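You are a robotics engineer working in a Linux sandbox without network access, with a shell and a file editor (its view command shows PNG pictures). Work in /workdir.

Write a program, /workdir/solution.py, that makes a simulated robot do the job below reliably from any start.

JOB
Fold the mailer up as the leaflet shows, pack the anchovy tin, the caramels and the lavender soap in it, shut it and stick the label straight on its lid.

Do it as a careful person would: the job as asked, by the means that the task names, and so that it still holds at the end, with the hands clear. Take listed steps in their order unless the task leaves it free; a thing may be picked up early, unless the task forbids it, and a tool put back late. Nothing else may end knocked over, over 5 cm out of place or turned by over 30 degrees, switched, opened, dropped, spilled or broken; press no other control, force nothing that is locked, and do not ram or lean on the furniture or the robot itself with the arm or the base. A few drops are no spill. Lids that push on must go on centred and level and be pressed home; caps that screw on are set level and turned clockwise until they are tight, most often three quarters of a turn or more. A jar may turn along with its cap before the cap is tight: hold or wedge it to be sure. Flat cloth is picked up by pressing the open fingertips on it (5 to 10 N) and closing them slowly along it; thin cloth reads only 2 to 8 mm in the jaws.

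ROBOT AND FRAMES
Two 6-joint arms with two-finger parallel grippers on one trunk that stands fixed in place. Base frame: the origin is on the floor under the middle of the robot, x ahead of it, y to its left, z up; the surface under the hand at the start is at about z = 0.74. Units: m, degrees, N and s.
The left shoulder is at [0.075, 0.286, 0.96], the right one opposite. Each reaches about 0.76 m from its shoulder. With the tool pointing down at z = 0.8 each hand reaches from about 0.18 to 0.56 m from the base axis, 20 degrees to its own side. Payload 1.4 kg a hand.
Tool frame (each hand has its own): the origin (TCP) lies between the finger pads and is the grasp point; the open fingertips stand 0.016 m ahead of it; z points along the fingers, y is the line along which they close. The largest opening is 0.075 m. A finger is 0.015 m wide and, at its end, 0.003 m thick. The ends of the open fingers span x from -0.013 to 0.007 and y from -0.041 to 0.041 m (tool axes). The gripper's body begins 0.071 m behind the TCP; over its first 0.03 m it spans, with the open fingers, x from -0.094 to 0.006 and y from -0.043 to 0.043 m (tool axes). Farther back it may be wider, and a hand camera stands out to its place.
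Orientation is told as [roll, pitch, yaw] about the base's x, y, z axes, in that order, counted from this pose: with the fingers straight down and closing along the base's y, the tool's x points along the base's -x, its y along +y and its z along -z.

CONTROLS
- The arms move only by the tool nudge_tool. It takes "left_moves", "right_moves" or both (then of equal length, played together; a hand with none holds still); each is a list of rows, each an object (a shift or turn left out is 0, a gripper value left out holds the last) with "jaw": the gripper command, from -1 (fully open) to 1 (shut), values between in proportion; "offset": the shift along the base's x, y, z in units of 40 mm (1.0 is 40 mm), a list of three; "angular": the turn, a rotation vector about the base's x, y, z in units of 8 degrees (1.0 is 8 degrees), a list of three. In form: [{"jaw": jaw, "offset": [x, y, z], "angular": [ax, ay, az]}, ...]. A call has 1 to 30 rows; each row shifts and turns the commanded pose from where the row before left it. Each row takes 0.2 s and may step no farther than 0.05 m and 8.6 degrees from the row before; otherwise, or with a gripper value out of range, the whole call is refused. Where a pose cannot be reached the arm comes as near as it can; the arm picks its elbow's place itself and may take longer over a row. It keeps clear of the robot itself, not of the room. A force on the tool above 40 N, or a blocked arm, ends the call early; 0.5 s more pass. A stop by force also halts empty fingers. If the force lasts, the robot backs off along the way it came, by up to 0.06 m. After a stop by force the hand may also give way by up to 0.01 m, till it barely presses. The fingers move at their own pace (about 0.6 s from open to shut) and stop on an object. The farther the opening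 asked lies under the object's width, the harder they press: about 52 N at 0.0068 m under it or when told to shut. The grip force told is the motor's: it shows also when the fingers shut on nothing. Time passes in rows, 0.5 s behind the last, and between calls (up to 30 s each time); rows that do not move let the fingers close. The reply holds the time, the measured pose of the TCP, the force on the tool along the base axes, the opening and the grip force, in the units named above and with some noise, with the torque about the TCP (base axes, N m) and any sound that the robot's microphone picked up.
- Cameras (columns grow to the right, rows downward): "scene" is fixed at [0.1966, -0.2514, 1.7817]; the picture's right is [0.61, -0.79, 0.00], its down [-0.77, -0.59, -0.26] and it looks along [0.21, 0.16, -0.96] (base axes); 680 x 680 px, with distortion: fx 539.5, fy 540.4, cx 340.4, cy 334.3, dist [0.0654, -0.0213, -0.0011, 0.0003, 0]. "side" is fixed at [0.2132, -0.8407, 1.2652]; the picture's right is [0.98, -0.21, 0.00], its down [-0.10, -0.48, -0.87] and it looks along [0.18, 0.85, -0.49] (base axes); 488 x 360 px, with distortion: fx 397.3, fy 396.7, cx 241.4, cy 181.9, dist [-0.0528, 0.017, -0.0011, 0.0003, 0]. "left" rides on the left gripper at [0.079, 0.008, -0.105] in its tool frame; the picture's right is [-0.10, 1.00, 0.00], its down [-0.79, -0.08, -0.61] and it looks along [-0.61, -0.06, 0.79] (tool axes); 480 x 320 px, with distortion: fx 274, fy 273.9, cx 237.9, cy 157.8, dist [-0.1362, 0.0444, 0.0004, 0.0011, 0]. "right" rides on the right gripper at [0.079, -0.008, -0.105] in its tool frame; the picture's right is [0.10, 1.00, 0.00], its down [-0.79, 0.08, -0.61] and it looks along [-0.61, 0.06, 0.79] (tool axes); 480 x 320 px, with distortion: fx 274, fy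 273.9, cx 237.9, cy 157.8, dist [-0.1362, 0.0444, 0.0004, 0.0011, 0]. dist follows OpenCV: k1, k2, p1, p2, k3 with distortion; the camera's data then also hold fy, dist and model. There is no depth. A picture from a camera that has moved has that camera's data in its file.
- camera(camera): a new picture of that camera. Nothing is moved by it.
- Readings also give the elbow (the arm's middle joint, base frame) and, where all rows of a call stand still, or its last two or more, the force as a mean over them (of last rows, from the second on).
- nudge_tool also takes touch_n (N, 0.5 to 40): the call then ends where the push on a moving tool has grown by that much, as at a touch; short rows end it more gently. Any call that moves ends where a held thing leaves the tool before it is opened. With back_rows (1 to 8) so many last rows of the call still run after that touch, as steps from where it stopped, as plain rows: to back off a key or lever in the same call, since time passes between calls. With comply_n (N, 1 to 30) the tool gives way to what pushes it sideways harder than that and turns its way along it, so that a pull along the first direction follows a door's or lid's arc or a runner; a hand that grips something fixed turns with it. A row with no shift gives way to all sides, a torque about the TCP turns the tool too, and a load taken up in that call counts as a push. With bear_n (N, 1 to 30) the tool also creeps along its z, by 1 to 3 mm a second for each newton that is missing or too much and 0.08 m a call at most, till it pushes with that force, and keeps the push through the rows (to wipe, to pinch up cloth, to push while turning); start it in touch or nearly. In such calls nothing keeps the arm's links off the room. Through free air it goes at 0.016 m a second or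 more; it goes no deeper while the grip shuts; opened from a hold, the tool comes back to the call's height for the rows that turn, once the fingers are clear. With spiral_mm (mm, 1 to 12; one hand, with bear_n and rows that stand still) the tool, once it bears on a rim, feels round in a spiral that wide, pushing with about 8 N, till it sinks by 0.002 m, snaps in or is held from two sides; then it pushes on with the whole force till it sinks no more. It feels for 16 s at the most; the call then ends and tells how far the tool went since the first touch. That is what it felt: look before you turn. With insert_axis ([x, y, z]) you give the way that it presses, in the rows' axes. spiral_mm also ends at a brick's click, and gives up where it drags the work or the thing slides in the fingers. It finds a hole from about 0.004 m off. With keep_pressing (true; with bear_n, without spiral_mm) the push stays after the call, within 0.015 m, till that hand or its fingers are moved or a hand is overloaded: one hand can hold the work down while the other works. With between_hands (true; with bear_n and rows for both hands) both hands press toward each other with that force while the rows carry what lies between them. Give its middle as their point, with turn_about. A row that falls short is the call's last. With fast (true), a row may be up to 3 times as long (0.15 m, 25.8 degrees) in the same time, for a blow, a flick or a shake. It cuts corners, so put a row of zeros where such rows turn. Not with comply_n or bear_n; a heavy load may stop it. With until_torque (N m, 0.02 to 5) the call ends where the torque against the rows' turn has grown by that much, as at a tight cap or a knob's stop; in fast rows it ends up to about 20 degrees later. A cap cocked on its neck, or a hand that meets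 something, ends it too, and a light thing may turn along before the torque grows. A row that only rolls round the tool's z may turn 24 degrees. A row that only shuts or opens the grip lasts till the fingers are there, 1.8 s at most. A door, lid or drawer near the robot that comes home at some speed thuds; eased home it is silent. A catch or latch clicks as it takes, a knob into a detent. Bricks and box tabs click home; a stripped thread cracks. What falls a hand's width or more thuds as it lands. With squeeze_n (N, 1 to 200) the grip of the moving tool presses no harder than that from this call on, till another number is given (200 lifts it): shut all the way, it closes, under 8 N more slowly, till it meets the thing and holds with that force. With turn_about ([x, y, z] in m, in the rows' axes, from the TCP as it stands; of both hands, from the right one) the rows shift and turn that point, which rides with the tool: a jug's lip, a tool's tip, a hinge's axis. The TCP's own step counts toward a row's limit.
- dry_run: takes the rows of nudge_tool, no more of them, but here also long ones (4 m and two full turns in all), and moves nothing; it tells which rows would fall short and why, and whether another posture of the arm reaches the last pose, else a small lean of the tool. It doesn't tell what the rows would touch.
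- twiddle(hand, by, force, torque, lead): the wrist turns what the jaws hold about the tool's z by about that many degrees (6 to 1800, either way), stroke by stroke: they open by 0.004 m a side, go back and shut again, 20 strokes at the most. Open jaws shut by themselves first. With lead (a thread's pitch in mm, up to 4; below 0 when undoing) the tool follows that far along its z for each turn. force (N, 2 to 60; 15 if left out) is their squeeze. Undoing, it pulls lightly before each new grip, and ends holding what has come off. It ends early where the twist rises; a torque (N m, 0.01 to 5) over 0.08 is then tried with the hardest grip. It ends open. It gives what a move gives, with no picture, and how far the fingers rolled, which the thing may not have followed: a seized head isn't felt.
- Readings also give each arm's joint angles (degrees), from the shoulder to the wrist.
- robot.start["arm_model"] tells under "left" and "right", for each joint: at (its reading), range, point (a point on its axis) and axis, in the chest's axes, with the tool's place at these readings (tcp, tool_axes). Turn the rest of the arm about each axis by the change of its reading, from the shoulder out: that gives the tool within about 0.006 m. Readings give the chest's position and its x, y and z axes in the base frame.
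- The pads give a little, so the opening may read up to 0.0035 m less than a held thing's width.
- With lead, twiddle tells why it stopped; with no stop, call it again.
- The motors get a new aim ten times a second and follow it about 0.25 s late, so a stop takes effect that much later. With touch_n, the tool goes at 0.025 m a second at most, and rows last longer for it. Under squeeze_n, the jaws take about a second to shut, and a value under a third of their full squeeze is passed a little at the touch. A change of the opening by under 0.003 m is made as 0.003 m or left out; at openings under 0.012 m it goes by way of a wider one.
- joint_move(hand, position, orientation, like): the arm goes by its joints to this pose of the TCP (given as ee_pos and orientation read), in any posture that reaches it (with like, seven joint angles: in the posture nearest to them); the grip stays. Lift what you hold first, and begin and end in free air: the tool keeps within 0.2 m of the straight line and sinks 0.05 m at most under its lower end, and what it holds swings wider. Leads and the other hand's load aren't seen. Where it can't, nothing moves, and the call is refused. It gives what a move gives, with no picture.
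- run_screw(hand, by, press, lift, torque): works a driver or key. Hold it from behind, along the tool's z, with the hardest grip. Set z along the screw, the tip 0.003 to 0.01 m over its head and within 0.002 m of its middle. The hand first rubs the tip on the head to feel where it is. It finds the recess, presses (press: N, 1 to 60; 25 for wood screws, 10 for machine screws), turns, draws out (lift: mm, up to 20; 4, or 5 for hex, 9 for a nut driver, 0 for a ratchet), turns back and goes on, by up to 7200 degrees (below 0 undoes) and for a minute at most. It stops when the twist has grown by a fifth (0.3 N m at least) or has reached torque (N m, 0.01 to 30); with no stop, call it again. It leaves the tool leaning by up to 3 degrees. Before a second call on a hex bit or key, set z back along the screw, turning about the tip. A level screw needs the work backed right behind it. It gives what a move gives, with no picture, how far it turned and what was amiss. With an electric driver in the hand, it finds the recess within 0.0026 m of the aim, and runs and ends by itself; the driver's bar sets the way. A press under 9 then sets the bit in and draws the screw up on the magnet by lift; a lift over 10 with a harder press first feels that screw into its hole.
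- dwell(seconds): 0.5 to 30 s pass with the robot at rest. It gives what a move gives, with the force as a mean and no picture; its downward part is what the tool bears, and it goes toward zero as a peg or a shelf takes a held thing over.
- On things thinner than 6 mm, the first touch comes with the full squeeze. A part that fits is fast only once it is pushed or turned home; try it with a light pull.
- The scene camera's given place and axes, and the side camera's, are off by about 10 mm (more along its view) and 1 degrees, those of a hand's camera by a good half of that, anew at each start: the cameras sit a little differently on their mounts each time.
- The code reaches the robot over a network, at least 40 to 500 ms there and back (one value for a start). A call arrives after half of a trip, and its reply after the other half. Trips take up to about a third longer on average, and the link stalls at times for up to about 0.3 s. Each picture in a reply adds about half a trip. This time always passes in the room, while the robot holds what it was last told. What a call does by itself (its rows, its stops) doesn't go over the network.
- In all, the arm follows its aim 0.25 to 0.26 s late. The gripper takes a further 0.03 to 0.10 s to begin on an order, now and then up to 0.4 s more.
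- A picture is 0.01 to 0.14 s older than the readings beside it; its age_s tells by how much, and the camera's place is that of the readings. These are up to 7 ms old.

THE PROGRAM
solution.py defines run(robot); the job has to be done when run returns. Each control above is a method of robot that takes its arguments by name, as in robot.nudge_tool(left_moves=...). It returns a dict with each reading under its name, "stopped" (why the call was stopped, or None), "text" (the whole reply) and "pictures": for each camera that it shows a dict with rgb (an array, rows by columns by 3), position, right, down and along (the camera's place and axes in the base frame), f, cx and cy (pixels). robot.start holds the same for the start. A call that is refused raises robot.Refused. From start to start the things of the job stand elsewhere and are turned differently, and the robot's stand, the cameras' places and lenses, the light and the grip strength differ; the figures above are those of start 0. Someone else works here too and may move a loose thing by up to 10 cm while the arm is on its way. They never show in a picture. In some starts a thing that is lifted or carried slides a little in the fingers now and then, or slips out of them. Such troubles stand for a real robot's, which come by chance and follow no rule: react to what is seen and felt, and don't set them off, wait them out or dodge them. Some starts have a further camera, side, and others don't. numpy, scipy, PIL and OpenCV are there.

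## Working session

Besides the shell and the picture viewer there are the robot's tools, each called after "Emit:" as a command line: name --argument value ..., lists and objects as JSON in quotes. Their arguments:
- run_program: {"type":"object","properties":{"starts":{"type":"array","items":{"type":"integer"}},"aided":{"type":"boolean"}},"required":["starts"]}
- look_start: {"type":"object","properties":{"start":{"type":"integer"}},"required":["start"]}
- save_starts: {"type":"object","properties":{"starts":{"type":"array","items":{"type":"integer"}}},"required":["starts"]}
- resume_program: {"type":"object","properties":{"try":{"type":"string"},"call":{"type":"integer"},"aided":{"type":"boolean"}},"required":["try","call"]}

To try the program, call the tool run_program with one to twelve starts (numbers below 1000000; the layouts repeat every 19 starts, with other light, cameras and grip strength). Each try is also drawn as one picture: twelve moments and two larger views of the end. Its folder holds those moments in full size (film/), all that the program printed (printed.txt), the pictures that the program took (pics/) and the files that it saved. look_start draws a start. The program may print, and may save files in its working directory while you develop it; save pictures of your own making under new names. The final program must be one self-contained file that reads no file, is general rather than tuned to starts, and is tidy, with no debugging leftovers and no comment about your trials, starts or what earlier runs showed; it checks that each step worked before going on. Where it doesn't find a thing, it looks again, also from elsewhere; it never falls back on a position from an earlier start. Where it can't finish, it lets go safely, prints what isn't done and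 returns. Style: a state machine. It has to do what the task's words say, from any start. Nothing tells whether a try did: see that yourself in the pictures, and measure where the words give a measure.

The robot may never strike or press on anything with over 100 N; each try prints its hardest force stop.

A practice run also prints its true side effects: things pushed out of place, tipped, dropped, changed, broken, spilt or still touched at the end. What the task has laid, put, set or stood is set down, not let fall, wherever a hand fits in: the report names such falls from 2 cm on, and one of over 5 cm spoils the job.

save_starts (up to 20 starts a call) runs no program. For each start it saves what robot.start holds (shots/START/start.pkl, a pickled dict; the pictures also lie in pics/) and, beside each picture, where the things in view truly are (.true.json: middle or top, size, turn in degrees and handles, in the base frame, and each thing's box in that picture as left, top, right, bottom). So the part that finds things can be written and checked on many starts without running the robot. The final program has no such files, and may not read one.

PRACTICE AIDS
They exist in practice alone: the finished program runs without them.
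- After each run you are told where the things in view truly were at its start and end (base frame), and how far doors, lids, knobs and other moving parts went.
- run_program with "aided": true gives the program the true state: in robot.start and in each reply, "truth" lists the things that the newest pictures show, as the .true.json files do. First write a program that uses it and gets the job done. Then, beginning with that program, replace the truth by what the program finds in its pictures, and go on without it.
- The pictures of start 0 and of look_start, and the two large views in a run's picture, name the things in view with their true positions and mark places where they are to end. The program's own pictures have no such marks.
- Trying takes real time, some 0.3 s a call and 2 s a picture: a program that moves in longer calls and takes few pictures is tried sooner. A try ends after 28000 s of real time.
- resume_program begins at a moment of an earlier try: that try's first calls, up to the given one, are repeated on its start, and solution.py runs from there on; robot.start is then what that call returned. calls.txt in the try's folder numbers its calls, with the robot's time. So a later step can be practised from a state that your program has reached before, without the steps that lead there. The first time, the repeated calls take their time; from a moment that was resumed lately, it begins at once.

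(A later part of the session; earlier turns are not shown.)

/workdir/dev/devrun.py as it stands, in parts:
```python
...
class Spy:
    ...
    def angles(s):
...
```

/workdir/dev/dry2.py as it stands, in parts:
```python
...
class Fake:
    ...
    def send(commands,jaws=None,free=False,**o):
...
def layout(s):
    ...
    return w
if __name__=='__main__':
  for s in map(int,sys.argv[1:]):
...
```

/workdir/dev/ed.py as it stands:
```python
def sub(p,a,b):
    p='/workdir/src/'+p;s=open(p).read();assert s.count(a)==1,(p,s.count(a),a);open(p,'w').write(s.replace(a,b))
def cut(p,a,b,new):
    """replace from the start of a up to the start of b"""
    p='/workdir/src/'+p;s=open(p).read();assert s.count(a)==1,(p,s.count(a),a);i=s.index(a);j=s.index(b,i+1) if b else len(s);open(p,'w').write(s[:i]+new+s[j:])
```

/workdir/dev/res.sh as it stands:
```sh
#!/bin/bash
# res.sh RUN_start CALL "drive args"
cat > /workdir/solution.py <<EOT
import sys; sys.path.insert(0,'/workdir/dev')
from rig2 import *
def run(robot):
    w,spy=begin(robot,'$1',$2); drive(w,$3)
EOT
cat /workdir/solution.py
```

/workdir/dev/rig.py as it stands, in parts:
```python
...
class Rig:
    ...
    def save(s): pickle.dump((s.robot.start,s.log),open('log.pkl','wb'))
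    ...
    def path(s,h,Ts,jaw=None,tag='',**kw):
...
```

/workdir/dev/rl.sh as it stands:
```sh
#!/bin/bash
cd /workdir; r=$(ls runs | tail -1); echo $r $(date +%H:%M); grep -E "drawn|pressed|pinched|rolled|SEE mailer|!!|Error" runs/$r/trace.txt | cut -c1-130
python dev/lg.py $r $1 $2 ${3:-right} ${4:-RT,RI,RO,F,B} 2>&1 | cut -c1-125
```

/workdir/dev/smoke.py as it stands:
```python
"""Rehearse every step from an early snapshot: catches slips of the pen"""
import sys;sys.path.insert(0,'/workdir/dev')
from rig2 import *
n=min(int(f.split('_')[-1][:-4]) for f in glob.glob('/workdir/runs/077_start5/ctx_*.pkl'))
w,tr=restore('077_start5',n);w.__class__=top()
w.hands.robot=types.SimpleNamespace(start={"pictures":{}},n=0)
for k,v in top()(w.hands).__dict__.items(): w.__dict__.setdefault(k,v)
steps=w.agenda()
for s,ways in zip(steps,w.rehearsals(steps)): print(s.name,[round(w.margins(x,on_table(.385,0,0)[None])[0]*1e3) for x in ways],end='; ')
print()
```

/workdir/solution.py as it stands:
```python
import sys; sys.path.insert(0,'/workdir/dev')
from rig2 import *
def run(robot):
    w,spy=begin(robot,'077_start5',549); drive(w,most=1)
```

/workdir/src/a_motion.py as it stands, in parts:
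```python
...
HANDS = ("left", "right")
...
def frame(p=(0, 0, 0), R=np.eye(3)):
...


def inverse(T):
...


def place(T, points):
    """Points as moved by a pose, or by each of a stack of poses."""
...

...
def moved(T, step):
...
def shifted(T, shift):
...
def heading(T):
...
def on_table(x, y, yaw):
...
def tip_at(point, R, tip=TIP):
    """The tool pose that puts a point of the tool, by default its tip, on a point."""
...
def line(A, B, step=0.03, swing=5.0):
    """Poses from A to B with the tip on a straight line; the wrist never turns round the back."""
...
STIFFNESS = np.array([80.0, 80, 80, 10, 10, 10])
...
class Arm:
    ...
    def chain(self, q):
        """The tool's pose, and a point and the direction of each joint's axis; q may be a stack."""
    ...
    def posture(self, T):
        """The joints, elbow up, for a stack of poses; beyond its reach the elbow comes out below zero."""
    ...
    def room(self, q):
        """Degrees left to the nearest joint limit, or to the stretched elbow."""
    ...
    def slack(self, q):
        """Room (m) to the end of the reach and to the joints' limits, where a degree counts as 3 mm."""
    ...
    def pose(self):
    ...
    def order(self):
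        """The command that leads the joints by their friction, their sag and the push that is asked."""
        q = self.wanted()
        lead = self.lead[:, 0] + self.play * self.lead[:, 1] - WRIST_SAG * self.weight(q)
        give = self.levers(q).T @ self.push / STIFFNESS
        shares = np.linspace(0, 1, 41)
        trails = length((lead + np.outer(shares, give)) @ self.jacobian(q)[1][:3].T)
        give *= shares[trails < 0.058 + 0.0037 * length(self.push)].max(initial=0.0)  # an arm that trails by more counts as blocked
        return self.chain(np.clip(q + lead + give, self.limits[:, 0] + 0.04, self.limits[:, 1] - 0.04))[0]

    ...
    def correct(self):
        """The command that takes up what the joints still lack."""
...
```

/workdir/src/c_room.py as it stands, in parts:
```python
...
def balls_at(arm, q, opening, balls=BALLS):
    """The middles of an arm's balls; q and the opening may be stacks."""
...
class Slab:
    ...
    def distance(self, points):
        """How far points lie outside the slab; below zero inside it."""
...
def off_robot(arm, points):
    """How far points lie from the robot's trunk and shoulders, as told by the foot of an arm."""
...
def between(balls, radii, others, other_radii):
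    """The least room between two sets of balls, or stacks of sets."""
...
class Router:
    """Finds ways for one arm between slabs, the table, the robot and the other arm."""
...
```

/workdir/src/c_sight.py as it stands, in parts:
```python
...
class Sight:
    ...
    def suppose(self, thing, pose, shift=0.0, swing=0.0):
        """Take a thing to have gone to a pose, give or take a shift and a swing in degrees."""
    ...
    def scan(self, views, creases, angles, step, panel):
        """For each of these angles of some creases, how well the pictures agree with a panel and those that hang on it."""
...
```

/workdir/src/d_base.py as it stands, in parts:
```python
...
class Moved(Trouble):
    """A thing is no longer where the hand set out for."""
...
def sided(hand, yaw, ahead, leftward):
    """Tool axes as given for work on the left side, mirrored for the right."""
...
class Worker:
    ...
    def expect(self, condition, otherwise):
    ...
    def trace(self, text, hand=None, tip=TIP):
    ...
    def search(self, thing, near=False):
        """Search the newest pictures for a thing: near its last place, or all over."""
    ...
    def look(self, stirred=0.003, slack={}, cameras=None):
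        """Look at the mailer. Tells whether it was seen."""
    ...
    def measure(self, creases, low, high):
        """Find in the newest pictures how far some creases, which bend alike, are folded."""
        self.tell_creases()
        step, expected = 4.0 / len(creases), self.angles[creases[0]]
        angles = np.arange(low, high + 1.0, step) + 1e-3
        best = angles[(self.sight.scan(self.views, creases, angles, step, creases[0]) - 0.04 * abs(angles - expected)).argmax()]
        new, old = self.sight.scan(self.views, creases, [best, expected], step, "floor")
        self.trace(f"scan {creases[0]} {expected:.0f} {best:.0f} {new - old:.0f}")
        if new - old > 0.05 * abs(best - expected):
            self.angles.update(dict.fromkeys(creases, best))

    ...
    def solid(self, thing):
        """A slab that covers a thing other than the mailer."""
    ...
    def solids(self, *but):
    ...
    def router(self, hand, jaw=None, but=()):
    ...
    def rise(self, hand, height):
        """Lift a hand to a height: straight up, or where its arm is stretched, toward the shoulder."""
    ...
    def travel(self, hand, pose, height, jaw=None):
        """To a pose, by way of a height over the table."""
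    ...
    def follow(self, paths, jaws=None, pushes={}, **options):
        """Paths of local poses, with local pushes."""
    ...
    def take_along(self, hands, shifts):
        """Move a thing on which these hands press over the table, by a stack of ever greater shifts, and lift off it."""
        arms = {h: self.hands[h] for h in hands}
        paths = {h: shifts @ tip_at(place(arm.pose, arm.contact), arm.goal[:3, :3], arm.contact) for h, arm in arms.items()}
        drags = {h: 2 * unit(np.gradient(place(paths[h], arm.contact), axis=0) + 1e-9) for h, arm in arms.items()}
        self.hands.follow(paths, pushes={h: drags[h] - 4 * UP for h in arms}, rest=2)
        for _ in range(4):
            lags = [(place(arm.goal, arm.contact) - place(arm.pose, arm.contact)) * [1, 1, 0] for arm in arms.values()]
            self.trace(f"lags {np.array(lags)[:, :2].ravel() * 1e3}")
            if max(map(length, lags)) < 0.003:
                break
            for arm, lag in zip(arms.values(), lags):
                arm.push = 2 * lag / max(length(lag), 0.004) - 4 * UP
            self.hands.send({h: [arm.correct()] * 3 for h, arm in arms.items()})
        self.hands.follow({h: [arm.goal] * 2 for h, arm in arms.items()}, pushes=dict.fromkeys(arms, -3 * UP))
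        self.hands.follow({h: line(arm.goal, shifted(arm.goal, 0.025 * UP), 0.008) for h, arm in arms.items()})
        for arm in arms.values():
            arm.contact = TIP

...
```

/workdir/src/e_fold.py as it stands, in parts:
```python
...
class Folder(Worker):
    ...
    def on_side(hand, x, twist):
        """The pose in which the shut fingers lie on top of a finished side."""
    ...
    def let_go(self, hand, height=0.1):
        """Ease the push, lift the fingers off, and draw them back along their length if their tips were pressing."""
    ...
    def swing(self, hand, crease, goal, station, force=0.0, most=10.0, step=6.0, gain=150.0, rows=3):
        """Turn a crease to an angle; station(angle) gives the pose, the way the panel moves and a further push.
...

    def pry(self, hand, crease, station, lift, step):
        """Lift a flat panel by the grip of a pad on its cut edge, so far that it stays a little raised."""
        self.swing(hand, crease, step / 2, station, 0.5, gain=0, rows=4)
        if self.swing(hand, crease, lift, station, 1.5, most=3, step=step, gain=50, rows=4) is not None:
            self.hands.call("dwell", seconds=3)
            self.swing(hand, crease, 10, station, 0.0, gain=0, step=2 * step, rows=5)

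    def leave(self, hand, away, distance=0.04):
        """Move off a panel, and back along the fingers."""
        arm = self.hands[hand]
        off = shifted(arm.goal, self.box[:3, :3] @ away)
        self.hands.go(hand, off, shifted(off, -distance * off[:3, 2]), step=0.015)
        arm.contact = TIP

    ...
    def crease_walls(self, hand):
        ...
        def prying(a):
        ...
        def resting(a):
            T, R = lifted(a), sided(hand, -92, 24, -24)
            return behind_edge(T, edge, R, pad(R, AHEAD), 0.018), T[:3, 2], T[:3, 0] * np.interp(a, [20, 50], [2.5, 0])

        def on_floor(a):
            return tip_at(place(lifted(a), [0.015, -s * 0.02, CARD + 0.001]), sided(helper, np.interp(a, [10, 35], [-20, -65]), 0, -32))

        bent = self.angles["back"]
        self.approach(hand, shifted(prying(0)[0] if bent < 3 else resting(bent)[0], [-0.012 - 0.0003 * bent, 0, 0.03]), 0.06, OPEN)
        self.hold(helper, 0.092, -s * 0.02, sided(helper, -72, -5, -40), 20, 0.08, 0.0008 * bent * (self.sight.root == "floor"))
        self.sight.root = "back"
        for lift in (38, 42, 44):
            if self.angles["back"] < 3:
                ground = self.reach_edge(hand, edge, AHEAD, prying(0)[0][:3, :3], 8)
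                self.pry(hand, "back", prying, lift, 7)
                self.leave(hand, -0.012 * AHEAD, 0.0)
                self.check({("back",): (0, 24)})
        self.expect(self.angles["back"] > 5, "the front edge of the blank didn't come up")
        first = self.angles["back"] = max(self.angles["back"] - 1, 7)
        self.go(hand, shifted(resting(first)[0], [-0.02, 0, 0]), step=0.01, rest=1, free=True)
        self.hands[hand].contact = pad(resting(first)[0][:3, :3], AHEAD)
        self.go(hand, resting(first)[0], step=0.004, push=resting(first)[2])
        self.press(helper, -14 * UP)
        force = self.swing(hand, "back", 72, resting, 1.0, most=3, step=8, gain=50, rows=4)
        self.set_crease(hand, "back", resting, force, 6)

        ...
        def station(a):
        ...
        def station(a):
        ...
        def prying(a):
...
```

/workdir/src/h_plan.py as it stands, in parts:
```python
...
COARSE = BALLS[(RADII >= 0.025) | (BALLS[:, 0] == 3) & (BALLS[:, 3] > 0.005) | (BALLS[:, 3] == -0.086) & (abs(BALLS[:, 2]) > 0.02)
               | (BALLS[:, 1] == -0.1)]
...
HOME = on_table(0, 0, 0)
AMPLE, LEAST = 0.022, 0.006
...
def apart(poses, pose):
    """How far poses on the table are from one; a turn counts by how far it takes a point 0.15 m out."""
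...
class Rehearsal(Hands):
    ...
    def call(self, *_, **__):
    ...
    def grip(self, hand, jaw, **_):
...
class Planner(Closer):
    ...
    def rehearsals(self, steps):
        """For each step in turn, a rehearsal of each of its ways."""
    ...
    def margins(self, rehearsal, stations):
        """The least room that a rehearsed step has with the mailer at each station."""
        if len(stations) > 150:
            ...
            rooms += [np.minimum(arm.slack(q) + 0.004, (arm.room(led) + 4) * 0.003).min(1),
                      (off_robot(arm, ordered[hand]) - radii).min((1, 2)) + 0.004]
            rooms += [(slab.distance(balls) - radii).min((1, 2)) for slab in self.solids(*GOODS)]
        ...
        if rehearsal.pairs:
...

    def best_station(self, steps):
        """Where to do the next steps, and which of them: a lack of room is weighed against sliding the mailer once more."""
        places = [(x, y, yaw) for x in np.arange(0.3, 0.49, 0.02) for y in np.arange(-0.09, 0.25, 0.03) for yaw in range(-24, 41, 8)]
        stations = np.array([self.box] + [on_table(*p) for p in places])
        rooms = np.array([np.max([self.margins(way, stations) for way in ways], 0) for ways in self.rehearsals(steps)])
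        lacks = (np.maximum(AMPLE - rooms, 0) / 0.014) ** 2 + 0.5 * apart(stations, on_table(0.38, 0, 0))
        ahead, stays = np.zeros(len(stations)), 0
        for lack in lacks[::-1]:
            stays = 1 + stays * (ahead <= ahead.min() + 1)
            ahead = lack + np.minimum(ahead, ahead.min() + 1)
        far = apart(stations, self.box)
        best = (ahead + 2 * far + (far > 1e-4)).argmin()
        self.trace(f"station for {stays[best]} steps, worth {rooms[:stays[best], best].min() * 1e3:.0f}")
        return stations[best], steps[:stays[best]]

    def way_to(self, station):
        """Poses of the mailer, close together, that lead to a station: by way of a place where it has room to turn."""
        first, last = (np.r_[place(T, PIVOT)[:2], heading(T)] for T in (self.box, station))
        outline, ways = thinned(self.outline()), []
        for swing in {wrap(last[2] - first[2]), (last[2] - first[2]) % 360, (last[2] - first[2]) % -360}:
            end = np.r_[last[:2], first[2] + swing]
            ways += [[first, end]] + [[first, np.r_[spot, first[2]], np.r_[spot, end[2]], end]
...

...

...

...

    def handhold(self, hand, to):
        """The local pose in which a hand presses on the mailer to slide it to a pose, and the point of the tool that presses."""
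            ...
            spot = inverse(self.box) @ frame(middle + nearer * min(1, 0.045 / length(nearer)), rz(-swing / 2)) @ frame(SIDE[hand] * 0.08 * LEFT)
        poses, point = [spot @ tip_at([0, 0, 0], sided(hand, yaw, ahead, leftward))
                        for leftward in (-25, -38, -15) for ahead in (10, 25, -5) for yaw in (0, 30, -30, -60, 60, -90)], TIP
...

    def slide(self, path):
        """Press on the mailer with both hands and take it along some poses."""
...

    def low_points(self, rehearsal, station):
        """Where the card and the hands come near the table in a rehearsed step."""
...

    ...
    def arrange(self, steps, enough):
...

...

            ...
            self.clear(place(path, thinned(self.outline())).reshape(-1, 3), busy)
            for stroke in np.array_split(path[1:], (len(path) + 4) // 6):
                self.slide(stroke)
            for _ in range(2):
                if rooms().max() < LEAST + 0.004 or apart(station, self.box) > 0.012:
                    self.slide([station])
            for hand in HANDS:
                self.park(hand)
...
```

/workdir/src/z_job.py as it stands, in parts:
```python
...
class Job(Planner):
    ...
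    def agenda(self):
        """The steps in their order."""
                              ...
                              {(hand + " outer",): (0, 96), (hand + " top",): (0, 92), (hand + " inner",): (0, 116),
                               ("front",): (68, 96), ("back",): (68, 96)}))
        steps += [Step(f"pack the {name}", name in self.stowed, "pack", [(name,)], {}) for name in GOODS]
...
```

```bash
cd /workdir; python - <<'E'
import sys; sys.path.insert(0,'dev')
from ed import *
sub('h_plan.py','''                      (off_robot(arm, ordered[hand]) - radii).min((1, 2)) + 0.004]''','''                      (np.minimum(off_robot(arm, ordered[hand]) + 0.004, off_robot(arm, balls) - 0.008) - radii).min((1, 2))]''')
sub('a_motion.py','trails < 0.058 + 0.0037','trails < 0.055 + 0.0037')
E
cat > dev/st.py <<'E'
"""best stations for one step in some layouts, with what limits them: st.py STEPINDEX layouts"""
from dry2 import *
def parts(w,reh,station):
    shifts,radii,ordered,o=station[None]@inverse(HOME),COARSE[:,4],{},{}
    pts=place(shifts,reh.card);o['card-robot']=off_robot(w.hands['right'],pts).min()
    for t in('feeder','leaflet'): o['card-'+t]=w.solid(t).distance(pts).min()
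    for n,off in w.edges: o['edge']=min(o.get('edge',1),station[:3,3]@n-off-0.03)
    for hand,stops in reh.stops.items():
        arm,(poses,points,pushes,openings)=w.hands[hand],map(np.array,zip(*stops));h=hand[0]
        q,points,pushes=arm.posture(shifts[:,None]@poses),place(shifts,points),pushes@np.swapaxes(shifts[:,:3,:3],1,2)
        _,origins,axes=arm.chain(q);led=q-arm.errors[:6]+(np.cross(axes,points[...,None,:]-origins)*pushes[...,None,:]).sum(-1)/STIFFNESS
        balls,ordered[hand]=balls_at(arm,q,openings,COARSE),balls_at(arm,led,openings,COARSE)
        def put(k,v): v=np.asarray(v).reshape(len(stops),-1).min(1);o[f'{h}.{k}@{v.argmin()}']=v.min()
        put('slack',arm.slack(q)+0.004);put('ledjoint',(arm.room(led)+4)*0.003);put('trunkled',off_robot(arm,ordered[hand])+0.004-radii);put('trunk',off_robot(arm,balls)-0.008-radii)
        for t in('feeder','leaflet'): put(t,w.solid(t).distance(balls)-radii)
        for n,off in w.edges: put('tedge',np.where(pushes[...,2]<-0.9,points@n-off+0.01,1))
    if reh.pairs:
        near,(left,right)=COARSE[:,0]<2,(ordered[h][:,list(stops)] for h,stops in zip(HANDS,zip(*reh.pairs)))
        o['arms']=min(between(one[:,:,near],radii[near],other,radii).min()+0.002 for one,other in((left,right),(right,left)))
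    return ' '.join(f'{k}={v*1e3:.0f}' for k,v in sorted(o.items(),key=lambda kv:kv[1])[:5] if v<0.025)
if __name__=='__main__':
  k=int(sys.argv[1])
  for s in map(int,sys.argv[2:]):
    w=layout(s);steps=w.agenda()[:k+1];ways=list(w.rehearsals(steps))[k]
    P=[(x,y,a) for x in np.arange(.28,.47,.015) for y in np.arange(-.09,.28,.02) for a in range(-48,73,8)];St=np.array([on_table(*p) for p in P])
    print(f'L{s} feeder',w.sight.pose('feeder')[:2,3]*1e3,'leaflet',w.sight.pose('leaflet')[:2,3]*1e3,round(heading(w.sight.pose('leaflet'))),'edges',[(n[:2].round(2),round(o,2)) for n,o in w.edges])
    for way,reh in zip(steps[k].ways,ways):
        m=w.margins(reh,St);b=m.argmax();print('  ',way,np.round(np.array(P[b])*[1e3,1e3,1]),'%.0f'%(m[b]*1e3),parts(w,reh,St[b]))
E
cd dev; export OMP_NUM_THREADS=1; nproc; (python st.py 0 1 3 > /tmp/a.txt 2>&1 & python st.py 0 4 17 > /tmp/b.txt 2>&1; wait); cat /tmp/a.txt /tmp/b.txt
```

```text
1
L1 feeder [ 466.9 -124.4] leaflet [653. 176.] 10 edges [(array([1., 0.]), np.float64(0.17)), (array([ 0., -1.]), np.float64(-0.82))]
   ('right',) [370. 170.  48.] 7 l.trunkled@12=7 r.slack@26=7 card-leaflet=9 card-robot=9
   ('left',) [370. 150. -24.] 6 card-leaflet=6 card-feeder=6 l.trunk@16=12
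L3 feeder [ 512.2 -382.2] leaflet [659. -49.] -5 edges [(array([ 1., -0.]), np.float64(0.16)), (array([0., 1.]), np.float64(-0.72))]
   ('right',) [385. 130.  40.] 31 
   ('left',) [385. -10. -48.] 17 card-leaflet=17 r.trunkled@12=20 card-robot=23 l.slack@0=24
L4 feeder [ 394.4 -262.1] leaflet [608. -25.] 9 edges [(array([-0.,  1.]), np.float64(-0.63))]
   ('right',) [370. 170.  48.] 7 card-robot=7 l.trunkled@12=11 card-leaflet=11 r.slack@26=13
   ('left',) [370. -30. -48.] -4 card-feeder=-4 r.trunkled@12=-4 card-leaflet=-0 r.feeder@1=3 card-robot=7
L17 feeder [ 489.9 -427.4] leaflet [ 701. -157.] 6 edges [(array([1., 0.]), np.float64(0.21)), (array([0., 1.]), np.float64(-0.72)), (array([ 0., -1.]), np.float64(-0.63))]
   ('right',) [400. 110.  32.] 50 
   ('left',) [400. -70. -40.] 36 
```

```bash
cd /workdir; cat src/f_pack.py; for s in 3 13 7; do echo "## $s"; grep -E "to \[|lags|SEE mailer|==" runs/077_start$s/trace.txt | awk '/to \[/{p=1} /==/{p=0} p' | cut -c1-70 | awk '/lags/{l=$0;next} {if(l)print l;l="";print}' | head -24 | sed 's/SEE mailer//; s/err.*//' | tr '\n' ' '; echo; done
```

```text
# ---------------------------------------------------------------- the goods

GRASP = tip_at([-0.003, 0, 0.006], aim(0, 28, 0))  # the tool in the frame of a thing that it holds


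def rim(name):
    """Points round a good, in its own frame."""
    corners = rectangle(*GOODS[name]["size"][:2])
    return np.c_[np.vstack([corners, (corners + np.roll(corners, 1, 0)) / 2]), [0.009] * 8]


class Packer(Folder):
    """The moves that carry the goods."""

    def __init__(self, hands):
        super().__init__(hands)
        self.carried, self.stowed = None, set()

    def find_good(self, name, stirred=0.002):
        self.take_views()
        if not self.locate(name, stirred):
            self.seek([name])

    def near_good(self, name, tool):
        """Travel to a pose in a good's frame, and make sure there that it has stayed."""
        hand, aimed = GOODS[name]["hand"], self.sight.pose(name) @ tool
        self.travel(hand, aimed, 0.09, OPEN)
        self.take_views([hand, "scene"])
        if not self.locate(name, 0.002) or length((self.sight.pose(name) @ tool - aimed)[:3, 3]) > 0.015:
            raise Moved(f"the {name} has moved")

    def grasps(self, name, poses):
        """For poses of a good, the better of the two ways to take it, in its own frame, and the room that this leaves."""
        router, ways = self.router(GOODS[name]["hand"], OPEN, but=[name]), np.array([GRASP, frame(R=rz(180)) @ GRASP])
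        rooms = np.array([np.minimum(router.room(poses @ way), router.room(poses @ shifted(way, 0.07 * UP))) for way in ways])
        return ways[rooms.argmax(0)], rooms.max(0)

    def places(self, name, turned=False):
        """Places on the table where a good could lie and be taken, and how much room it would have on a straight way there."""
        here, s = self.sight.pose(name), SIDE[GOODS[name]["hand"]]
        spots = plane(0.2, 0.6, 0.0, 0.64, TABLE, 0.025).reshape(-1, 3) * [1, s, 1]
        spots = spots[np.all([spots @ normal > offset + 0.06 for normal, offset in self.edges + [(AHEAD, 0.1)]], 0)]
        outward = np.degrees(np.arctan2(spots[:, 1] - s * 0.3, spots[:, 0] - 0.06))
        poses = np.array([frame(spot, rz(yaw) if turned else here[:3, :3]) for spot, yaw in zip(spots, outward)])
        slabs = self.solids(name) + [Slab(self.box @ T, PANELS[panel][3], CARD) for panel, T in self.panels().items()]
        points = np.linspace(place(here, rim(name)), place(poses, rim(name)), 12)
        rooms = np.min([np.minimum(slab.distance(points), slab.distance(points - 0.008 * UP)).min(-1) for slab in slabs], 0)
        fit = (rooms[-1] > 0.03) & (self.grasps(name, poses)[1] > 0.018)
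        return poses[fit], rooms[1:, fit].min(0) - min(rooms[0, 0] - 0.002, 0.008)

    def drag(self, name, to):
        """Slide a good along the table, with the fingertips pressed on its top."""
        hand, top = GOODS[name]["hand"], GOODS[name]["size"][2] * UP
        here, router = self.sight.pose(name), self.router(hand, SHUT, but=[name])
        outward = np.degrees(np.arctan2(here[1, 3] - SIDE[hand] * 0.3, here[0, 3] - 0.06))
        axes = [rz(outward + yaw) @ aim(roll, lean, 0) for roll in (0, 70, -70) for yaw in (0, -25, 25, -70, 70) for lean in (25, 35, 12, 48, 0, -15)]
        points = np.vstack([np.linspace(here[:3, 3], to, 6), here[:3, 3] + 0.05 * UP, to + 0.03 * UP]) + top
        R = max(axes, key=lambda R: min(0.02, router.room([tip_at(p, R) for p in points]).min()))
        self.near_good(name, inverse(here) @ tip_at(here[:3, 3] + top + 0.025 * UP, R))
        start = self.sight.pose(name)[:3, 3]
        self.hands.go(hand, tip_at(start + top + 0.01 * UP, R), step=0.006, jaw=SHUT, rest=3, squeeze_n=200)
        self.hands.go(hand, tip_at(start + top, R), step=0.004, push=-4 * UP, rest=1)
        self.take_along([hand], np.array([frame(shift) for shift in np.linspace(0, to - start, int(length(to - start) / 0.01) + 3)]))
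        self.trace("dragged", hand)
        self.sight.suppose(name, frame(to, here[:3, :3]), 0.004, 10)
        self.let_go(hand, 0.05)
        self.hands.grip(hand, OPEN)
        self.find_good(name)

    def fetch(self, name):
        """Draw a good to where it can be taken, if it can't be where it lies."""
        for _ in range(3):
            here = self.sight.pose(name)
            if self.grasps(name, here[None])[1][0] > 0.008:
                return
            poses, room = self.places(name)
            self.expect(len(poses), f"there is no place to take the {name} from")
            self.drag(name, poses[(length(poses[:, :3, 3] - here[:3, 3]) - 30 * np.minimum(room, 0)).argmin(), :3, 3])

    def holding(self, name):
        return abs(self.hands[GOODS[name]["hand"]].opening - GOODS[name]["size"][1]) < 0.008

    def pick(self, name):
        hand = GOODS[name]["hand"]
        self.fetch(name)
        grasp = self.grasps(name, self.sight.pose(name)[None])[0][0]
        self.near_good(name, shifted(grasp, 0.035 * UP))
        tool = self.sight.pose(name) @ grasp
        self.hands.go(hand, shifted(tool, 0.022 * UP), tool, step=0.008, rest=1, free=True)
        self.hands.settle(hand)
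        self.hands.grip(hand, SHUT, squeeze_n=14)
        self.carried = name
        self.trace(f"gripped {self.hands[hand].opening}", hand)
        self.expect(self.holding(name), f"the {name} isn't in the jaws")
        del self.sight.heights[name]
        self.loads[hand], self.hands.carrying = place(inverse(GRASP), rim(name) * [0.85, 0.75, 1]), True

    def put(self, name, pose, height, lean=0.0):
        """Carry a good at a height and set it down; with a lean, its one long edge comes first."""
        hand, width = GOODS[name]["hand"], GOODS[name]["size"][1]
        tool = pose @ frame(UP * width / 2 * np.sin(np.radians(abs(lean))), rx(lean)) @ GRASP
        self.travel(hand, shifted(tool, 0.008 * UP), height)
        self.expect(self.holding(name), f"the {name} has slipped out")
        self.hands.settle(hand)
        self.hands.go(hand, tool, step=0.003, push=-1.5 * UP, rest=1)
        self.trace(f"set {self.hands[hand].opening}", hand)
        self.release(hand, width + 0.005)
        self.hands.go(hand, shifted(tool, pose[:3, :3] @ rx(lean) @ (0.025 * UP)), step=0.007)
        self.sight.suppose(name, pose, 0.004, 4)
        self.rise(hand, 0.09)

    def release(self, hand, opening):
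        self.hands.carrying = False
        self.loads.pop(hand, None)
        self.hands.grip(hand, jaws_at(min(opening, 0.075)), squeeze_n=200)

    def clear_away(self, name, busy):
        """Move a good away from some points: slide it if there is a free way, else carry it."""
        self.find_good(name)
        for turned in (False, True):
            poses, room = self.places(name, turned)
            apart = length(poses[:, None, :2, 3] - busy[:, :2]).min(1, initial=1.0)
            worth = np.minimum(apart, 0.2) - 0.15 * length(poses[:, :3, 3] - self.sight.pose(name)[:3, 3])
            free = (room > 0) & (apart > 0.11)
            if not turned and free.any():
                return self.drag(name, poses[np.where(free, worth, -1).argmax(), :3, 3])
        self.expect(len(poses), f"there is no place to put the {name} aside")
        self.pick(name)
        self.put(name, poses[worth.argmax()], 0.035)

    @staticmethod
    def bed(name):
        return frame([0.004, GOODS[name]["bed"], CARD])

    def inside(self, name):
        return name in self.sight.heights and (abs(place(inverse(self.box) @ self.sight.pose(name), rim(name))[:, :2]) < [0.064, 0.096]).all()

    def pack(self, name):
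        hand = GOODS[name]["hand"]
        if hand not in self.loads:
            self.find_good(name)
        if not self.inside(name):
            if hand not in self.loads:
                self.pick(name)
            self.approach(hand, self.bed(name) @ shifted(GRASP, 0.085 * UP), 0.095)
            self.put(name, self.box @ self.bed(name), 0.0, GOODS[name]["lean"])
            self.find_good(name, 0.004)
        self.expect(self.inside(name), f"the {name} doesn't lie in the mailer")
        self.stowed.add(name)
        del self.sight.heights[name]
## 3
  [58] to [360.  90.] 40 in 22   [101] lags [-2.5 -1. ]   [118]   370 -37 y148.9    [118]   370 -37 y148.9    [118] to [360.  90.] 40 in 22   [125]   371 -37 y148.9    [127] lags [-0.8 -1.6 -1.2  1.5]   [133]   371 -16 y129.4    [142]   371 -17 y129.3    [147] lags [ 0.9 -0.8 -3.3  1.5]   [154]   376 10 y110.6    [163]   377 10 y110.5    [168] lags [-0.8  0.  -3.3  1. ]   [175]   378 44 y91.4    [184]   379 44 y91.4    [186] lags [-0.9  0.4 -1.2 -1. ]   [192]   379 82 y69.5    [201]   379 82 y69.4    [206] lags [-0.6  1.7 -4.7  3.5]   [213]   376 87 y59.9    [222]   376 87 y59.8    [227] lags [-2.4  1.  -1.1  4.4]   [234]   371 88 y53.1  
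## 13
  [58] to [360.  30.] 24 in 24   [73] lags [-8.  2.]   [93]   405 94 y125.8    [98] lags [-2.9 -0.   2.6 -0.6]   [104]   396 89 y107.1    [113]   396 89 y107.1    [116] lags [-1.   0.7 -1.7 -0.7]   [122]   394 93 y94.5    [131]   394 93 y94.6    [136] lags [-0.3  0.7  3.   0.1]   [142]   382 104 y77.7    [151]   383 104 y77.7    [156] lags [-2.1  0.1  4.2 -4.5]   [163]   379 55 y67.5    [172]   380 55 y67.4    [177] lags [-4.9  1.5  1.   5.7]   [184]   379 51 y68.5    [193]   379 51 y68.5    [198] lags [-1.   0.1  3.9  2.9]   [205]   377 49 y69.6    [218] to [360.  30.] 24 in 15   [225]   378 48 y69.5    [229] lags [-2.1  1.  -1.   0.5]   [235]   368 77 y64.3  
## 7
  [58] to [360. 120.] 8 in 5   [72] lags [11.8 14.4]   [93]   373 74 y-3.0    [96] lags [ 0.4  1.2 -2.6 -1.2]   [102]   360 112 y2.5    [111]   360 112 y2.5    [116] lags [-0.7  0.  -2.4 -1.7]   [122]   359 119 y4.7    [376] to [360. 180.] 0 in 5   [383]   364 115 y5.5    [388] lags [-9.5 -3.1 -1.2 -1. ]   [395]   367 168 y0.0    [404]   367 168 y-0.0    [407] lags [-2.3  0.8  0.2 -0.9]   [413]   362 177 y-0.4    [504] to [360. 180.] 8 in 3   [511]   363 179 y-0.4    [514] lags [-2.4 -0.7 -1.3  0.6]   [520]   363 181 y6.4  
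```

```bash
cd /workdir; ls runs/077_start13/pics | grep scene | sed -n '8,22p' | tr '\n' ' '; ls runs/077_start3/pics | grep scene | tail -22 | tr '\n' ' '; cat dev/show.sh
```

```text
071_scene.png 079_scene.json 079_scene.png 096_scene.json 096_scene.png 1005_scene.json 1005_scene.png 1011_scene.json 1011_scene.png 1018_scene.json 1018_scene.png 1052_scene.json 1052_scene.png 1058_scene.json 1058_scene.png 214_scene.json 214_scene.png 224_scene.json 224_scene.png 235_scene.json 235_scene.png 245_scene.json 245_scene.png 256_scene.json 256_scene.png 268_scene.json 268_scene.png 273_scene.json 273_scene.png 301_scene.json 301_scene.png 308_scene.json 308_scene.png 313_scene.json 313_scene.png 346_scene.json 346_scene.png # compact view of a run's trace: show.sh RUN_start [grep -v pattern] [width]
d=$(ls -d /workdir/runs/${1:-}* | tail -1); f=$d/trace.txt; [ -f $f ] || f=$d/printed.txt
grep -v "locate\|^ *File\|^     \|snapshot" $f | grep -v "${2:-swing\|lags}" | sed 's/np.float64(\([0-9]*\)\.[0-9]*)/\1/g; s/  */ /g; s/\[ /[/g; s/ [0-9.]*s$//' | cut -c1-${3:-150}
```

```bash
cd /workdir; python - <<'E'
from PIL import Image
import glob,re
def near(d,n):
    fs=glob.glob(f'runs/{d}/pics/*_scene.png');return min(fs,key=lambda f:abs(int(re.search(r'(\d+)_scene',f)[1])-n))
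ims=[Image.open(near(d,n)).crop((60,20,640,560)).resize((483,450)) for d,n in (('077_start13',171),('077_start13',192),('077_start3',222))]
W=Image.new('RGB',(483*3,450))
for i,m in enumerate(ims): W.paste(m,(483*i,0))
W.save('/tmp/v.png')
E
```

```text
(no output)
```

View /tmp/v.png

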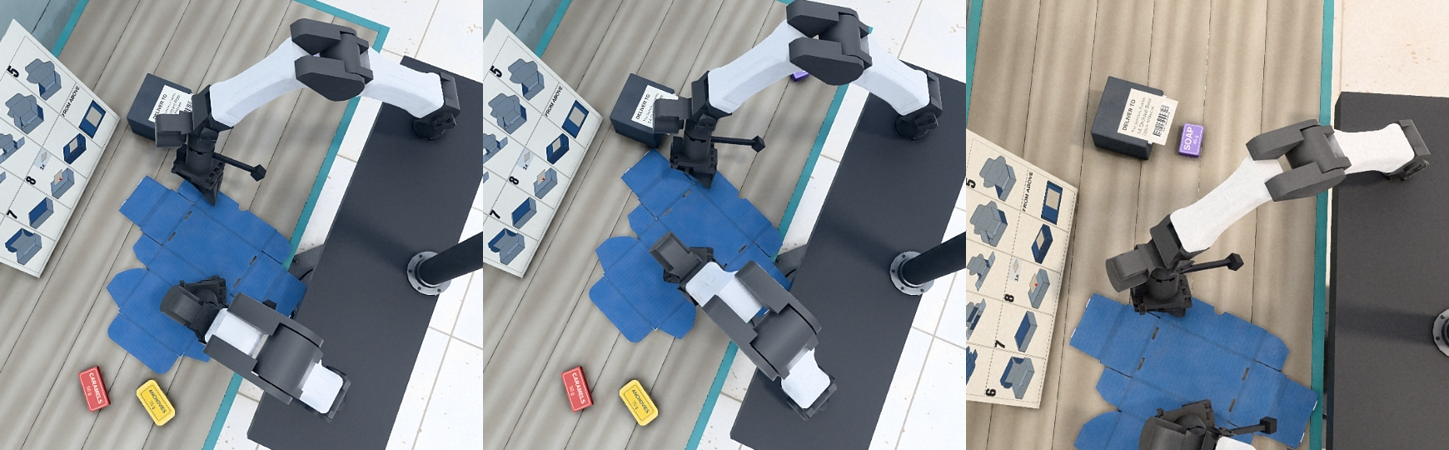

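```bash
cd /workdir; grep -E "^ *\[226\]" runs/077_start0/trace.txt | cut -c1-90; grep -E "^ *\[166\]" runs/077_start8/trace.txt | cut -c1-90; sed -n '/def scan/,/def table_edges/p' src/c_sight.py; sed -n '/def suppose/,/def /p' src/c_sight.py
```

```text
  [226] locate mailer 206 0.51
  [226] search mailer 0.47
  [226] locate mailer 206 0.51
  [226] SEE mailer  381 88 y-0.7 err -20 0 0.3 B=41(4) 1.7s
  [226] scan back 41 24 -19
  [226] locate mailer 206 0.51
  [226] search mailer 0.47
  [226] locate mailer 206 0.51
  [226] SEE mailer  381 88 y-0.7 err -20 0 0.3 B=41(4) 1.8s
  [226] scan front 0 36 5
  [226] scan right front ear 0 0 0
  [226] scan right inner 0 20 -1
  [226] locate mailer 186 0.53
  [226] search mailer 0.49
  [226] locate mailer 258 0.05
  [226] SEE mailer  381 88 y-0.7 err -20 0 0.3 F=36(0) B=41(4) 2.2s
  [166] locate mailer 242 0.60
  [166] search mailer 0.62
  [166] locate mailer 242 0.60
  [166] SEE mailer  384 3 y-5.0 err -17 -0 -0.0 B=21(1) 2.2s
  [166] scan back 21 20 4
  [166] locate mailer 242 0.60
  [166] search mailer 0.70
  [166] locate mailer 242 0.60
  [166] SEE mailer  384 3 y-5.0 err -17 -0 0.0 B=20(1) 3.0s
  [166] scan front 0 0 0
  [166] scan left front ear 0 0 0
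  [166] scan left outer 0 0 0
  [166] scan left inner 0 20 2
  [166] scan right front ear 0 -16 3
  [166] scan right inner 0 0 0
  [166] locate mailer 238 0.62
  [166] search mailer 0.69
  [166] locate mailer 238 0.62
  [166] SEE mailer  384 3 y-5.0 err -17 -0 0.0 B=20(1) LI=20 RFE=-16(-0) 2.5s
    def scan(self, views, creases, angles, step, panel):
        """For each of these angles of some creases, how well the pictures agree with a panel and those that hang on it."""
        scores, spots = [], [STATE["creases"].start + CREASES.index(c) for c in creases]
        for angle in angles:
            state, score = self.state.copy(), 0.0
            state[spots], state[STATE["creases"].stop:] = np.radians(angle), 0
            for marks in self.all_marks(views, state, lambda part: part.thing == "mailer" and panel in hinges(part.name) + ["floor"]):
                swing = abs(marks["rows"][:, spots].sum(1)) * np.radians(step)
                score += np.where(np.isfinite(self.misses(marks, state, 1.5 + 2 * marks["noise"] + swing / 2)), 1, -0.6).sum()
            scores.append(score)
        return np.array(scores)

    def from_above(self, view, tests, grid):
        """A picture laid on a grid: above zero where it has a colour, below where it hasn't, zero where it can't be seen."""
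        signs = (2 * view.coloured(tests) - 0.6) * (1 - view.hidden)
        return view.sample(signs, view.pixels(self.camera(view, self.state)[0], grid))

    def outline(self, view, thing, pose, height):
        """A thing at a pose as a camera would lay it on a level plane: 1 on its colour, -1 round it, else 0."""
        eye, panels = self.camera(view, self.state)[0][:3, 3], folded(dict(zip(CREASES, np.degrees(self.state[STATE["creases"]]))))
        shapes = []
        for part in PARTS:
            if part.thing == thing:
                corners = place(pose @ (panels[part.name] if thing == "mailer" else part.pose), part.corners)
                laid = eye + (corners - eye) * ((eye[2] - height) / np.maximum(eye[2] - corners[:, 2:], 0.4 * (eye[2] - height)))
                shapes.append((np.round((laid - pose[:3, 3])[:, 1::-1] / GRID * 16).astype(np.int32), part.name != "label"))
        half = max(abs(shape).max() for shape, _ in shapes) // 16 + 6
        inside, ring = np.zeros((2, 2 * half + 1, 2 * half + 1), np.uint8)
        for shape, own in shapes:
            cv2.fillConvexPoly(inside, cv2.convexHull(shape + 16 * half), int(own), shift=4)
            cv2.fillConvexPoly(ring, cv2.convexHull(shape + 16 * half), 1, shift=4)
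        return 2.0 * np.float32(inside) - cv2.dilate(ring, np.ones((9, 9), np.uint8)), half

    def find(self, views, thing, area, yaws, height=TABLE):
        """Search an area (near, far, right, left) for a thing. Gives its likeliest pose, and how well it matches."""
        level = height + {"mailer": CARD, "feeder": FEEDER_TOP, "leaflet": 0.0}.get(thing, 0.014)
        border, best = 0.45 if thing in ("mailer", "leaflet") else 0.18, (None, 0.0)
        maps = [self.from_above(view, COLOURS[thing][0], plane(*(np.array(area) + [-border, border] * 2), level)) for view in views]
        margin, middle = round(border / GRID), (np.mean(area[:2]), np.mean(area[2:]))
        for _ in range(2):
            best = (best[0], 0.0)
            for yaw in yaws:
                scores = 0
                for view, signs in zip(views, maps):
                    shape, half = self.outline(view, thing, frame([*middle, height], rz(yaw)), level)
                    shape = np.where(shape > 0, 0.5 / (shape > 0).sum(), shape * 0.5 / (shape < 0).sum()).astype(np.float32)
                    match = cv2.filter2D(signs, -1, shape, borderType=cv2.BORDER_CONSTANT)
                    scores = scores + np.maximum(match[margin:-margin, margin:-margin], 0) ** 2
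                x, y = np.unravel_index(scores.argmax(), scores.shape)
                if np.sqrt(scores[x, y]) > best[1]:
                    best = frame([area[0] + x * GRID, area[2] + y * GRID, height], rz(yaw)), np.sqrt(scores[x, y])
            if best[0] is None:
                break
            middle, yaws = best[0][:2, 3], heading(best[0]) + np.linspace(-1, 1, 9) * (yaws[1] - yaws[0])
        return best

    def table_edges(self, view):
    def suppose(self, thing, pose, shift=0.0, swing=0.0):
        """Take a thing to have gone to a pose, give or take a shift and a swing in degrees."""
        span = STATE[thing]
        self.state[span], self.heights[thing] = (pose[0, 3], pose[1, 3], np.radians(heading(pose))), pose[2, 3]
        self.doubt[span, span] += np.diag([shift, shift, np.radians(swing)]) ** 2

    def spread(self, thing):
```

```bash
cd /workdir; python - <<'E'
import sys; sys.path.insert(0,'dev')
from ed import *
sub('d_base.py','''        best = angles[(self.sight.scan(self.views, creases, angles, step, creases[0]) - 0.04 * abs(angles - expected)).argmax()]
''','''        moving = "floor" if creases[0] == self.sight.root else creases[0]
        best = angles[(self.sight.scan(self.views, creases, angles, step, moving) - 0.04 * abs(angles - expected)).argmax()]
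''')
cut('e_fold.py','    def pry(self,','    def leave(','''    def pry(self, hand, crease, station, lift, step):
        """Lift a flat panel by the grip of a pad on its cut edge, so far that it stays a little raised."""
        self.swing(hand, crease, step / 2, station, 0.5, gain=0, rows=7)
        if self.swing(hand, crease, lift, station, 2.0, gain=0, step=2 * step, rows=7) is None:
            station(1.0)
            self.angles[crease] = 1.0
        else:
            self.hands.call("dwell", seconds=3)
            self.swing(hand, crease, 10, station, 0.0, gain=0, step=2 * step, rows=5)

''')
sub('e_fold.py','''            if self.angles["back"] < 3:
                ground''','''            if self.angles["back"] < 5:
                self.angles["back"] = 0.0
                ground''')
sub('e_fold.py','prying(0)[0] if bent < 3 else','prying(0)[0] if bent < 5 else')
sub('e_fold.py','self.expect(self.angles["back"] > 5,','self.expect(self.angles["back"] >= 5,')
sub('d_base.py','''        """Move a thing on which these hands press over the table, by a stack of ever greater shifts, and lift off it."""''','''        """Move a thing on which these hands press over the table, by a stack of ever greater shifts."""''')
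sub('d_base.py','''            self.hands.send({h: [arm.correct()] * 3 for h, arm in arms.items()})
        self.hands.follow({h: [arm.goal] * 2''','''            self.hands.send({h: [arm.correct()] * 3 for h, arm in arms.items()})

    def lift_off(self, hands):
        arms = {h: self.hands[h] for h in hands}
        self.hands.follow({h: [arm.goal] * 2''')
sub('d_base.py','for _ in range(4):\n            lags','for _ in range(3):\n            lags')
sub('f_pack.py','''        self.trace("dragged", hand)
''','''        self.trace("dragged", hand)
        self.lift_off([hand])
''')
sub('f_pack.py','''        self.let_go(hand, 0.05)
        self.hands.grip(hand, OPEN)
''','''        self.rise(hand, 0.07)
        self.hands.grip(hand, OPEN)
''')
cut('h_plan.py','    def slide(self, path):','    def low_points(','''    def slide(self, path, within):
        """Press on the mailer with both hands, take it along some poses, and go on till it is seen to be at the last."""
        holds, start, end = {}, self.box, path[-1]
        for hand in sorted(HANDS, key=lambda h: -SIDE[h] * self.hands[h].tip[1]):
            pose, self.hands[hand].contact = holds[hand] = self.handhold(hand, end)
            self.travel(hand, start @ shifted(pose, 0.015 * UP), 0.05 + pose[2, 3], SHUT)
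        self.look(cameras=["scene", *HANDS])
        if apart(start, self.box) > 0.012:
            raise Moved("the mailer has moved")
        self.follow({h: line(shifted(pose, 0.015 * UP), pose, 0.005) for h, (pose, _) in holds.items()}, pushes=dict.fromkeys(HANDS, -4 * UP), rest=2)
        left = np.inf
        for _ in range(4):
            self.take_along(HANDS, np.array([moved(A, gap(B, A) * k) for A, B in zip([self.box, *path], path) for k in (0.33, 0.67, 1)]) @ inverse(self.box))
            self.sight.suppose("mailer", moved(end, gap(self.box, end) * 0.2))
            if not self.look(0.012, cameras=[c for c in self.sight.cameras if c not in HANDS]) or not within < apart(self.box, end) < left - 0.001:
                break
            path, left = [moved(self.box, gap(end, self.box) / 2), end], apart(self.box, end)
        self.lift_off(HANDS)
        self.expect(self.look(0.006), "the mailer can't be seen")

''')
sub('h_plan.py','''            for stroke in np.array_split(path[1:], (len(path) + 4) // 6):
                self.slide(stroke)
            for _ in range(2):
                if rooms().max() < LEAST + 0.004 or apart(station, self.box) > 0.012:
                    self.slide([station])
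''','''            for stroke in np.array_split(path[1:], (len(path) + 4) // 6):
                self.slide(stroke, 0.004 if apart(stroke[-1], station) < 0.001 else 0.007)
            for _ in range(2):
                if apart(station, self.box) > (0.012 if rooms().max() > LEAST + 0.004 else 0.004):
                    self.slide([station], 0.003)
''')
cut('h_plan.py','    def best_station(self, steps):','    def way_to(','''    def best_station(self, steps):
        """Where to do the next steps, and which of them: a lack of room is weighed against sliding the mailer once more."""
        def lacks(stations, count):
            rooms = np.array([np.max([self.margins(way, stations) for way in ways], 0) for ways in rehearsals[:count]])
            return (np.maximum(AMPLE - rooms, 0) / 0.014) ** 2 + 0.5 * apart(stations, on_table(0.38, 0, 0))

        rehearsals = list(self.rehearsals(steps))
        places = [(x, y, yaw) for x in np.arange(0.3, 0.49, 0.02) for y in np.arange(-0.09, 0.25, 0.03) for yaw in range(-24, 49, 8)]
        stations = np.array([self.box] + [on_table(*p) for p in places])
        ahead, stays = np.zeros(len(stations)), 0
        for lack in lacks(stations, len(steps))[::-1]:
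            stays = 1 + stays * (ahead <= ahead.min() + 1)
            ahead = lack + np.minimum(ahead, ahead.min() + 1)
        far = apart(stations, self.box)
        best = (ahead + 2 * far + (far > 1e-4)).argmin()
        near = stations[:1] if best == 0 else np.array([on_table(*np.add(places[best - 1], (x, y, yaw))) for x in np.linspace(-0.01, 0.01, 5)
                                                        for y in np.linspace(-0.02, 0.02, 5) for yaw in (-4, 0, 4)])
        self.trace(f"station for {stays[best]} steps")
        return near[lacks(near, stays[best]).sum(0).argmin()], steps[:stays[best]]

''')
sub('z_job.py','''                               ("front",): (68, 96), ("back",): (68, 96)}))''','''                               ("front",): (68, 96), ("back",): (68, 96),
                               **{(f"{OTHER[hand]} {end} ear",): (40, 108) for end in ("front", "back")}}))''')
E
grep -n "lift_off" src/*.py; cd dev; python smoke.py 2>&1 | tail -3; OMP_NUM_THREADS=1 timeout 500 python dry2.py 1 4 3 2>&1 | cut -c1-400
```

```text
src/d_base.py:254:    def lift_off(self, hands):
src/f_pack.py:67:        self.lift_off([hand])
src/h_plan.py:197:        self.lift_off(HANDS)
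crease the front and back walls [8, 8]; raise the back wall [51, 33]; stand the back wall up [56, 42]; stand the front wall up [36, 28]; fold the right front ear in [32]; fold the left front ear in [30]; fold the right back ear in [33]; fold the left back ear in [38]; raise the right side [40]; roll the right side in [41, 41]; raise the left side [62]; roll the left side in [42, 42]; pack the anchovy tin [60]; pack the caramels [60]; pack the lavender soap [62]; fold the right wing in [44]; fold the left wing in [54]; crease the tuck flap [28]; shut the lid [15]; stick the label on [32]; 
L1 [276.9 174.4] -14: <[345. 190.] 32 in 11> clr-a drag w8 b b <[405. 220.] 12 in 6> f e e <[335. -40.] -8 in 22> clr-l drag e e <[390. 190.] -8 in 15> s s s <[360.  20.] -8 in 10>   !! the right hand can't reach [0.4 0.  0.8] ['slide', 'travel', 'go', 'follow', 'plan']
TROUBLE the right hand can't reach [0.4 0.  0.8] ['arrange', 'slide', 'travel'] 568 calls 64s
L4 [266.7  39.7] -9: <[345. 210.] 36 in 21> clr-a drag clr-c drag w8 b <[380. 120.] 0 in 10> b f e e e e s s s s14 p p p drag w w13 <[385.   0.] 0 in 8> t l (50, -30)l 762 calls 42s
L3 [393.  -42.7] 148: <[390.  40.] 44 in 21> clr-a drag clr-c drag w <[385.  10.] 0 in 10> b b f e e e e s s s s p p p drag w w t l (50, -15)l 736 calls 44s
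```

```bash
cd /workdir; python - <<'E'
import sys; sys.path.insert(0,'dev')
from ed import *
cut('h_plan.py','''        poses, point = [spot @ tip_at''','    def slide(self','''        holds = [(self.on_side(hand, -0.005, twist), FLANK, 0.008) for twist in (14, 28, 0, 42, -14) if hand in self.locked]
        holds += [(spot @ tip_at([0, 0, 0], sided(hand, yaw, ahead, leftward)), TIP, 0.003 if holds else 0.015) for leftward in (-25, -38, -15)
                  for ahead in (10, 25, -5) for yaw in (0, 30, -30, -60, 60, -90) if not (self.stowed and holds)]
        poses, points, enough = zip(*holds)
        among, beyond = self.router(hand, SHUT), Router(self.hands, hand, self.solids(*GOODS), 0.0)
        beyond.other = place(to @ inverse(self.box), beyond.other)
        best = np.min([among.room(self.box @ frame(0.012 * UP) @ poses), beyond.room(to @ poses), enough], 0).argmax()
        return poses[best], points[best]

''')
E
cd dev; cat > /tmp/t.py <<'E'
import sys;sys.path.insert(0,'/workdir/dev')
from st import *
w=layout(5);steps=w.agenda();R=list(w.rehearsals(steps))
for k in (0,18):
  for x,y,a in ((.385,0,0),(.4,0,0),(.415,0,0),(.4,.04,8),(.37,-.02,-4)):
    print(k,x,y,a,[parts(w,r,on_table(x,y,a)) for r in R[k]])
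E
OMP_NUM_THREADS=1 python /tmp/t.py;  OMP_NUM_THREADS=1 timeout 500 python dry2.py 1 2>&1 | cut -c1-400
```

```text
0 0.385 0 0 ['card-leaflet=11', 'card-leaflet=11']
0 0.4 0 0 ['card-leaflet=-2', 'card-leaflet=-2']
0 0.415 0 0 ['card-leaflet=-15', 'card-leaflet=-15 r.slack@6=24']
0 0.4 0.04 8 ['card-leaflet=-8', 'card-leaflet=-8 r.slack@6=-3 r.ledjoint@6=17']
0 0.37 -0.02 -4 ['r.trunk@18=20 card-leaflet=20', 'l.trunk@18=13 card-leaflet=20 l.trunkled@18=24']
18 0.385 0 0 ['r.slack@0=14']
18 0.4 0 0 ['r.slack@0=2']
18 0.415 0 0 ['r.slack@0=-45 r.ledjoint@0=-29']
18 0.4 0.04 8 ['r.slack@0=-123 r.ledjoint@0=-108']
18 0.37 -0.02 -4 ['']
L1 [276.9 174.4] -14: <[345. 190.] 32 in 11> clr-a drag w8 b b <[405. 220.] 12 in 6> f e e <[335. -40.] -8 in 22> clr-l drag e e <[390. 190.] -8 in 15> s s s <[360.  20.] -8 in 10> s p p p w w t8 l (50, -15)l9 804 calls 68s
```

```bash
cd /workdir; dev/res.sh 077_start5 549 "mishaps=4" > /dev/null
```

```text
(no output)
```

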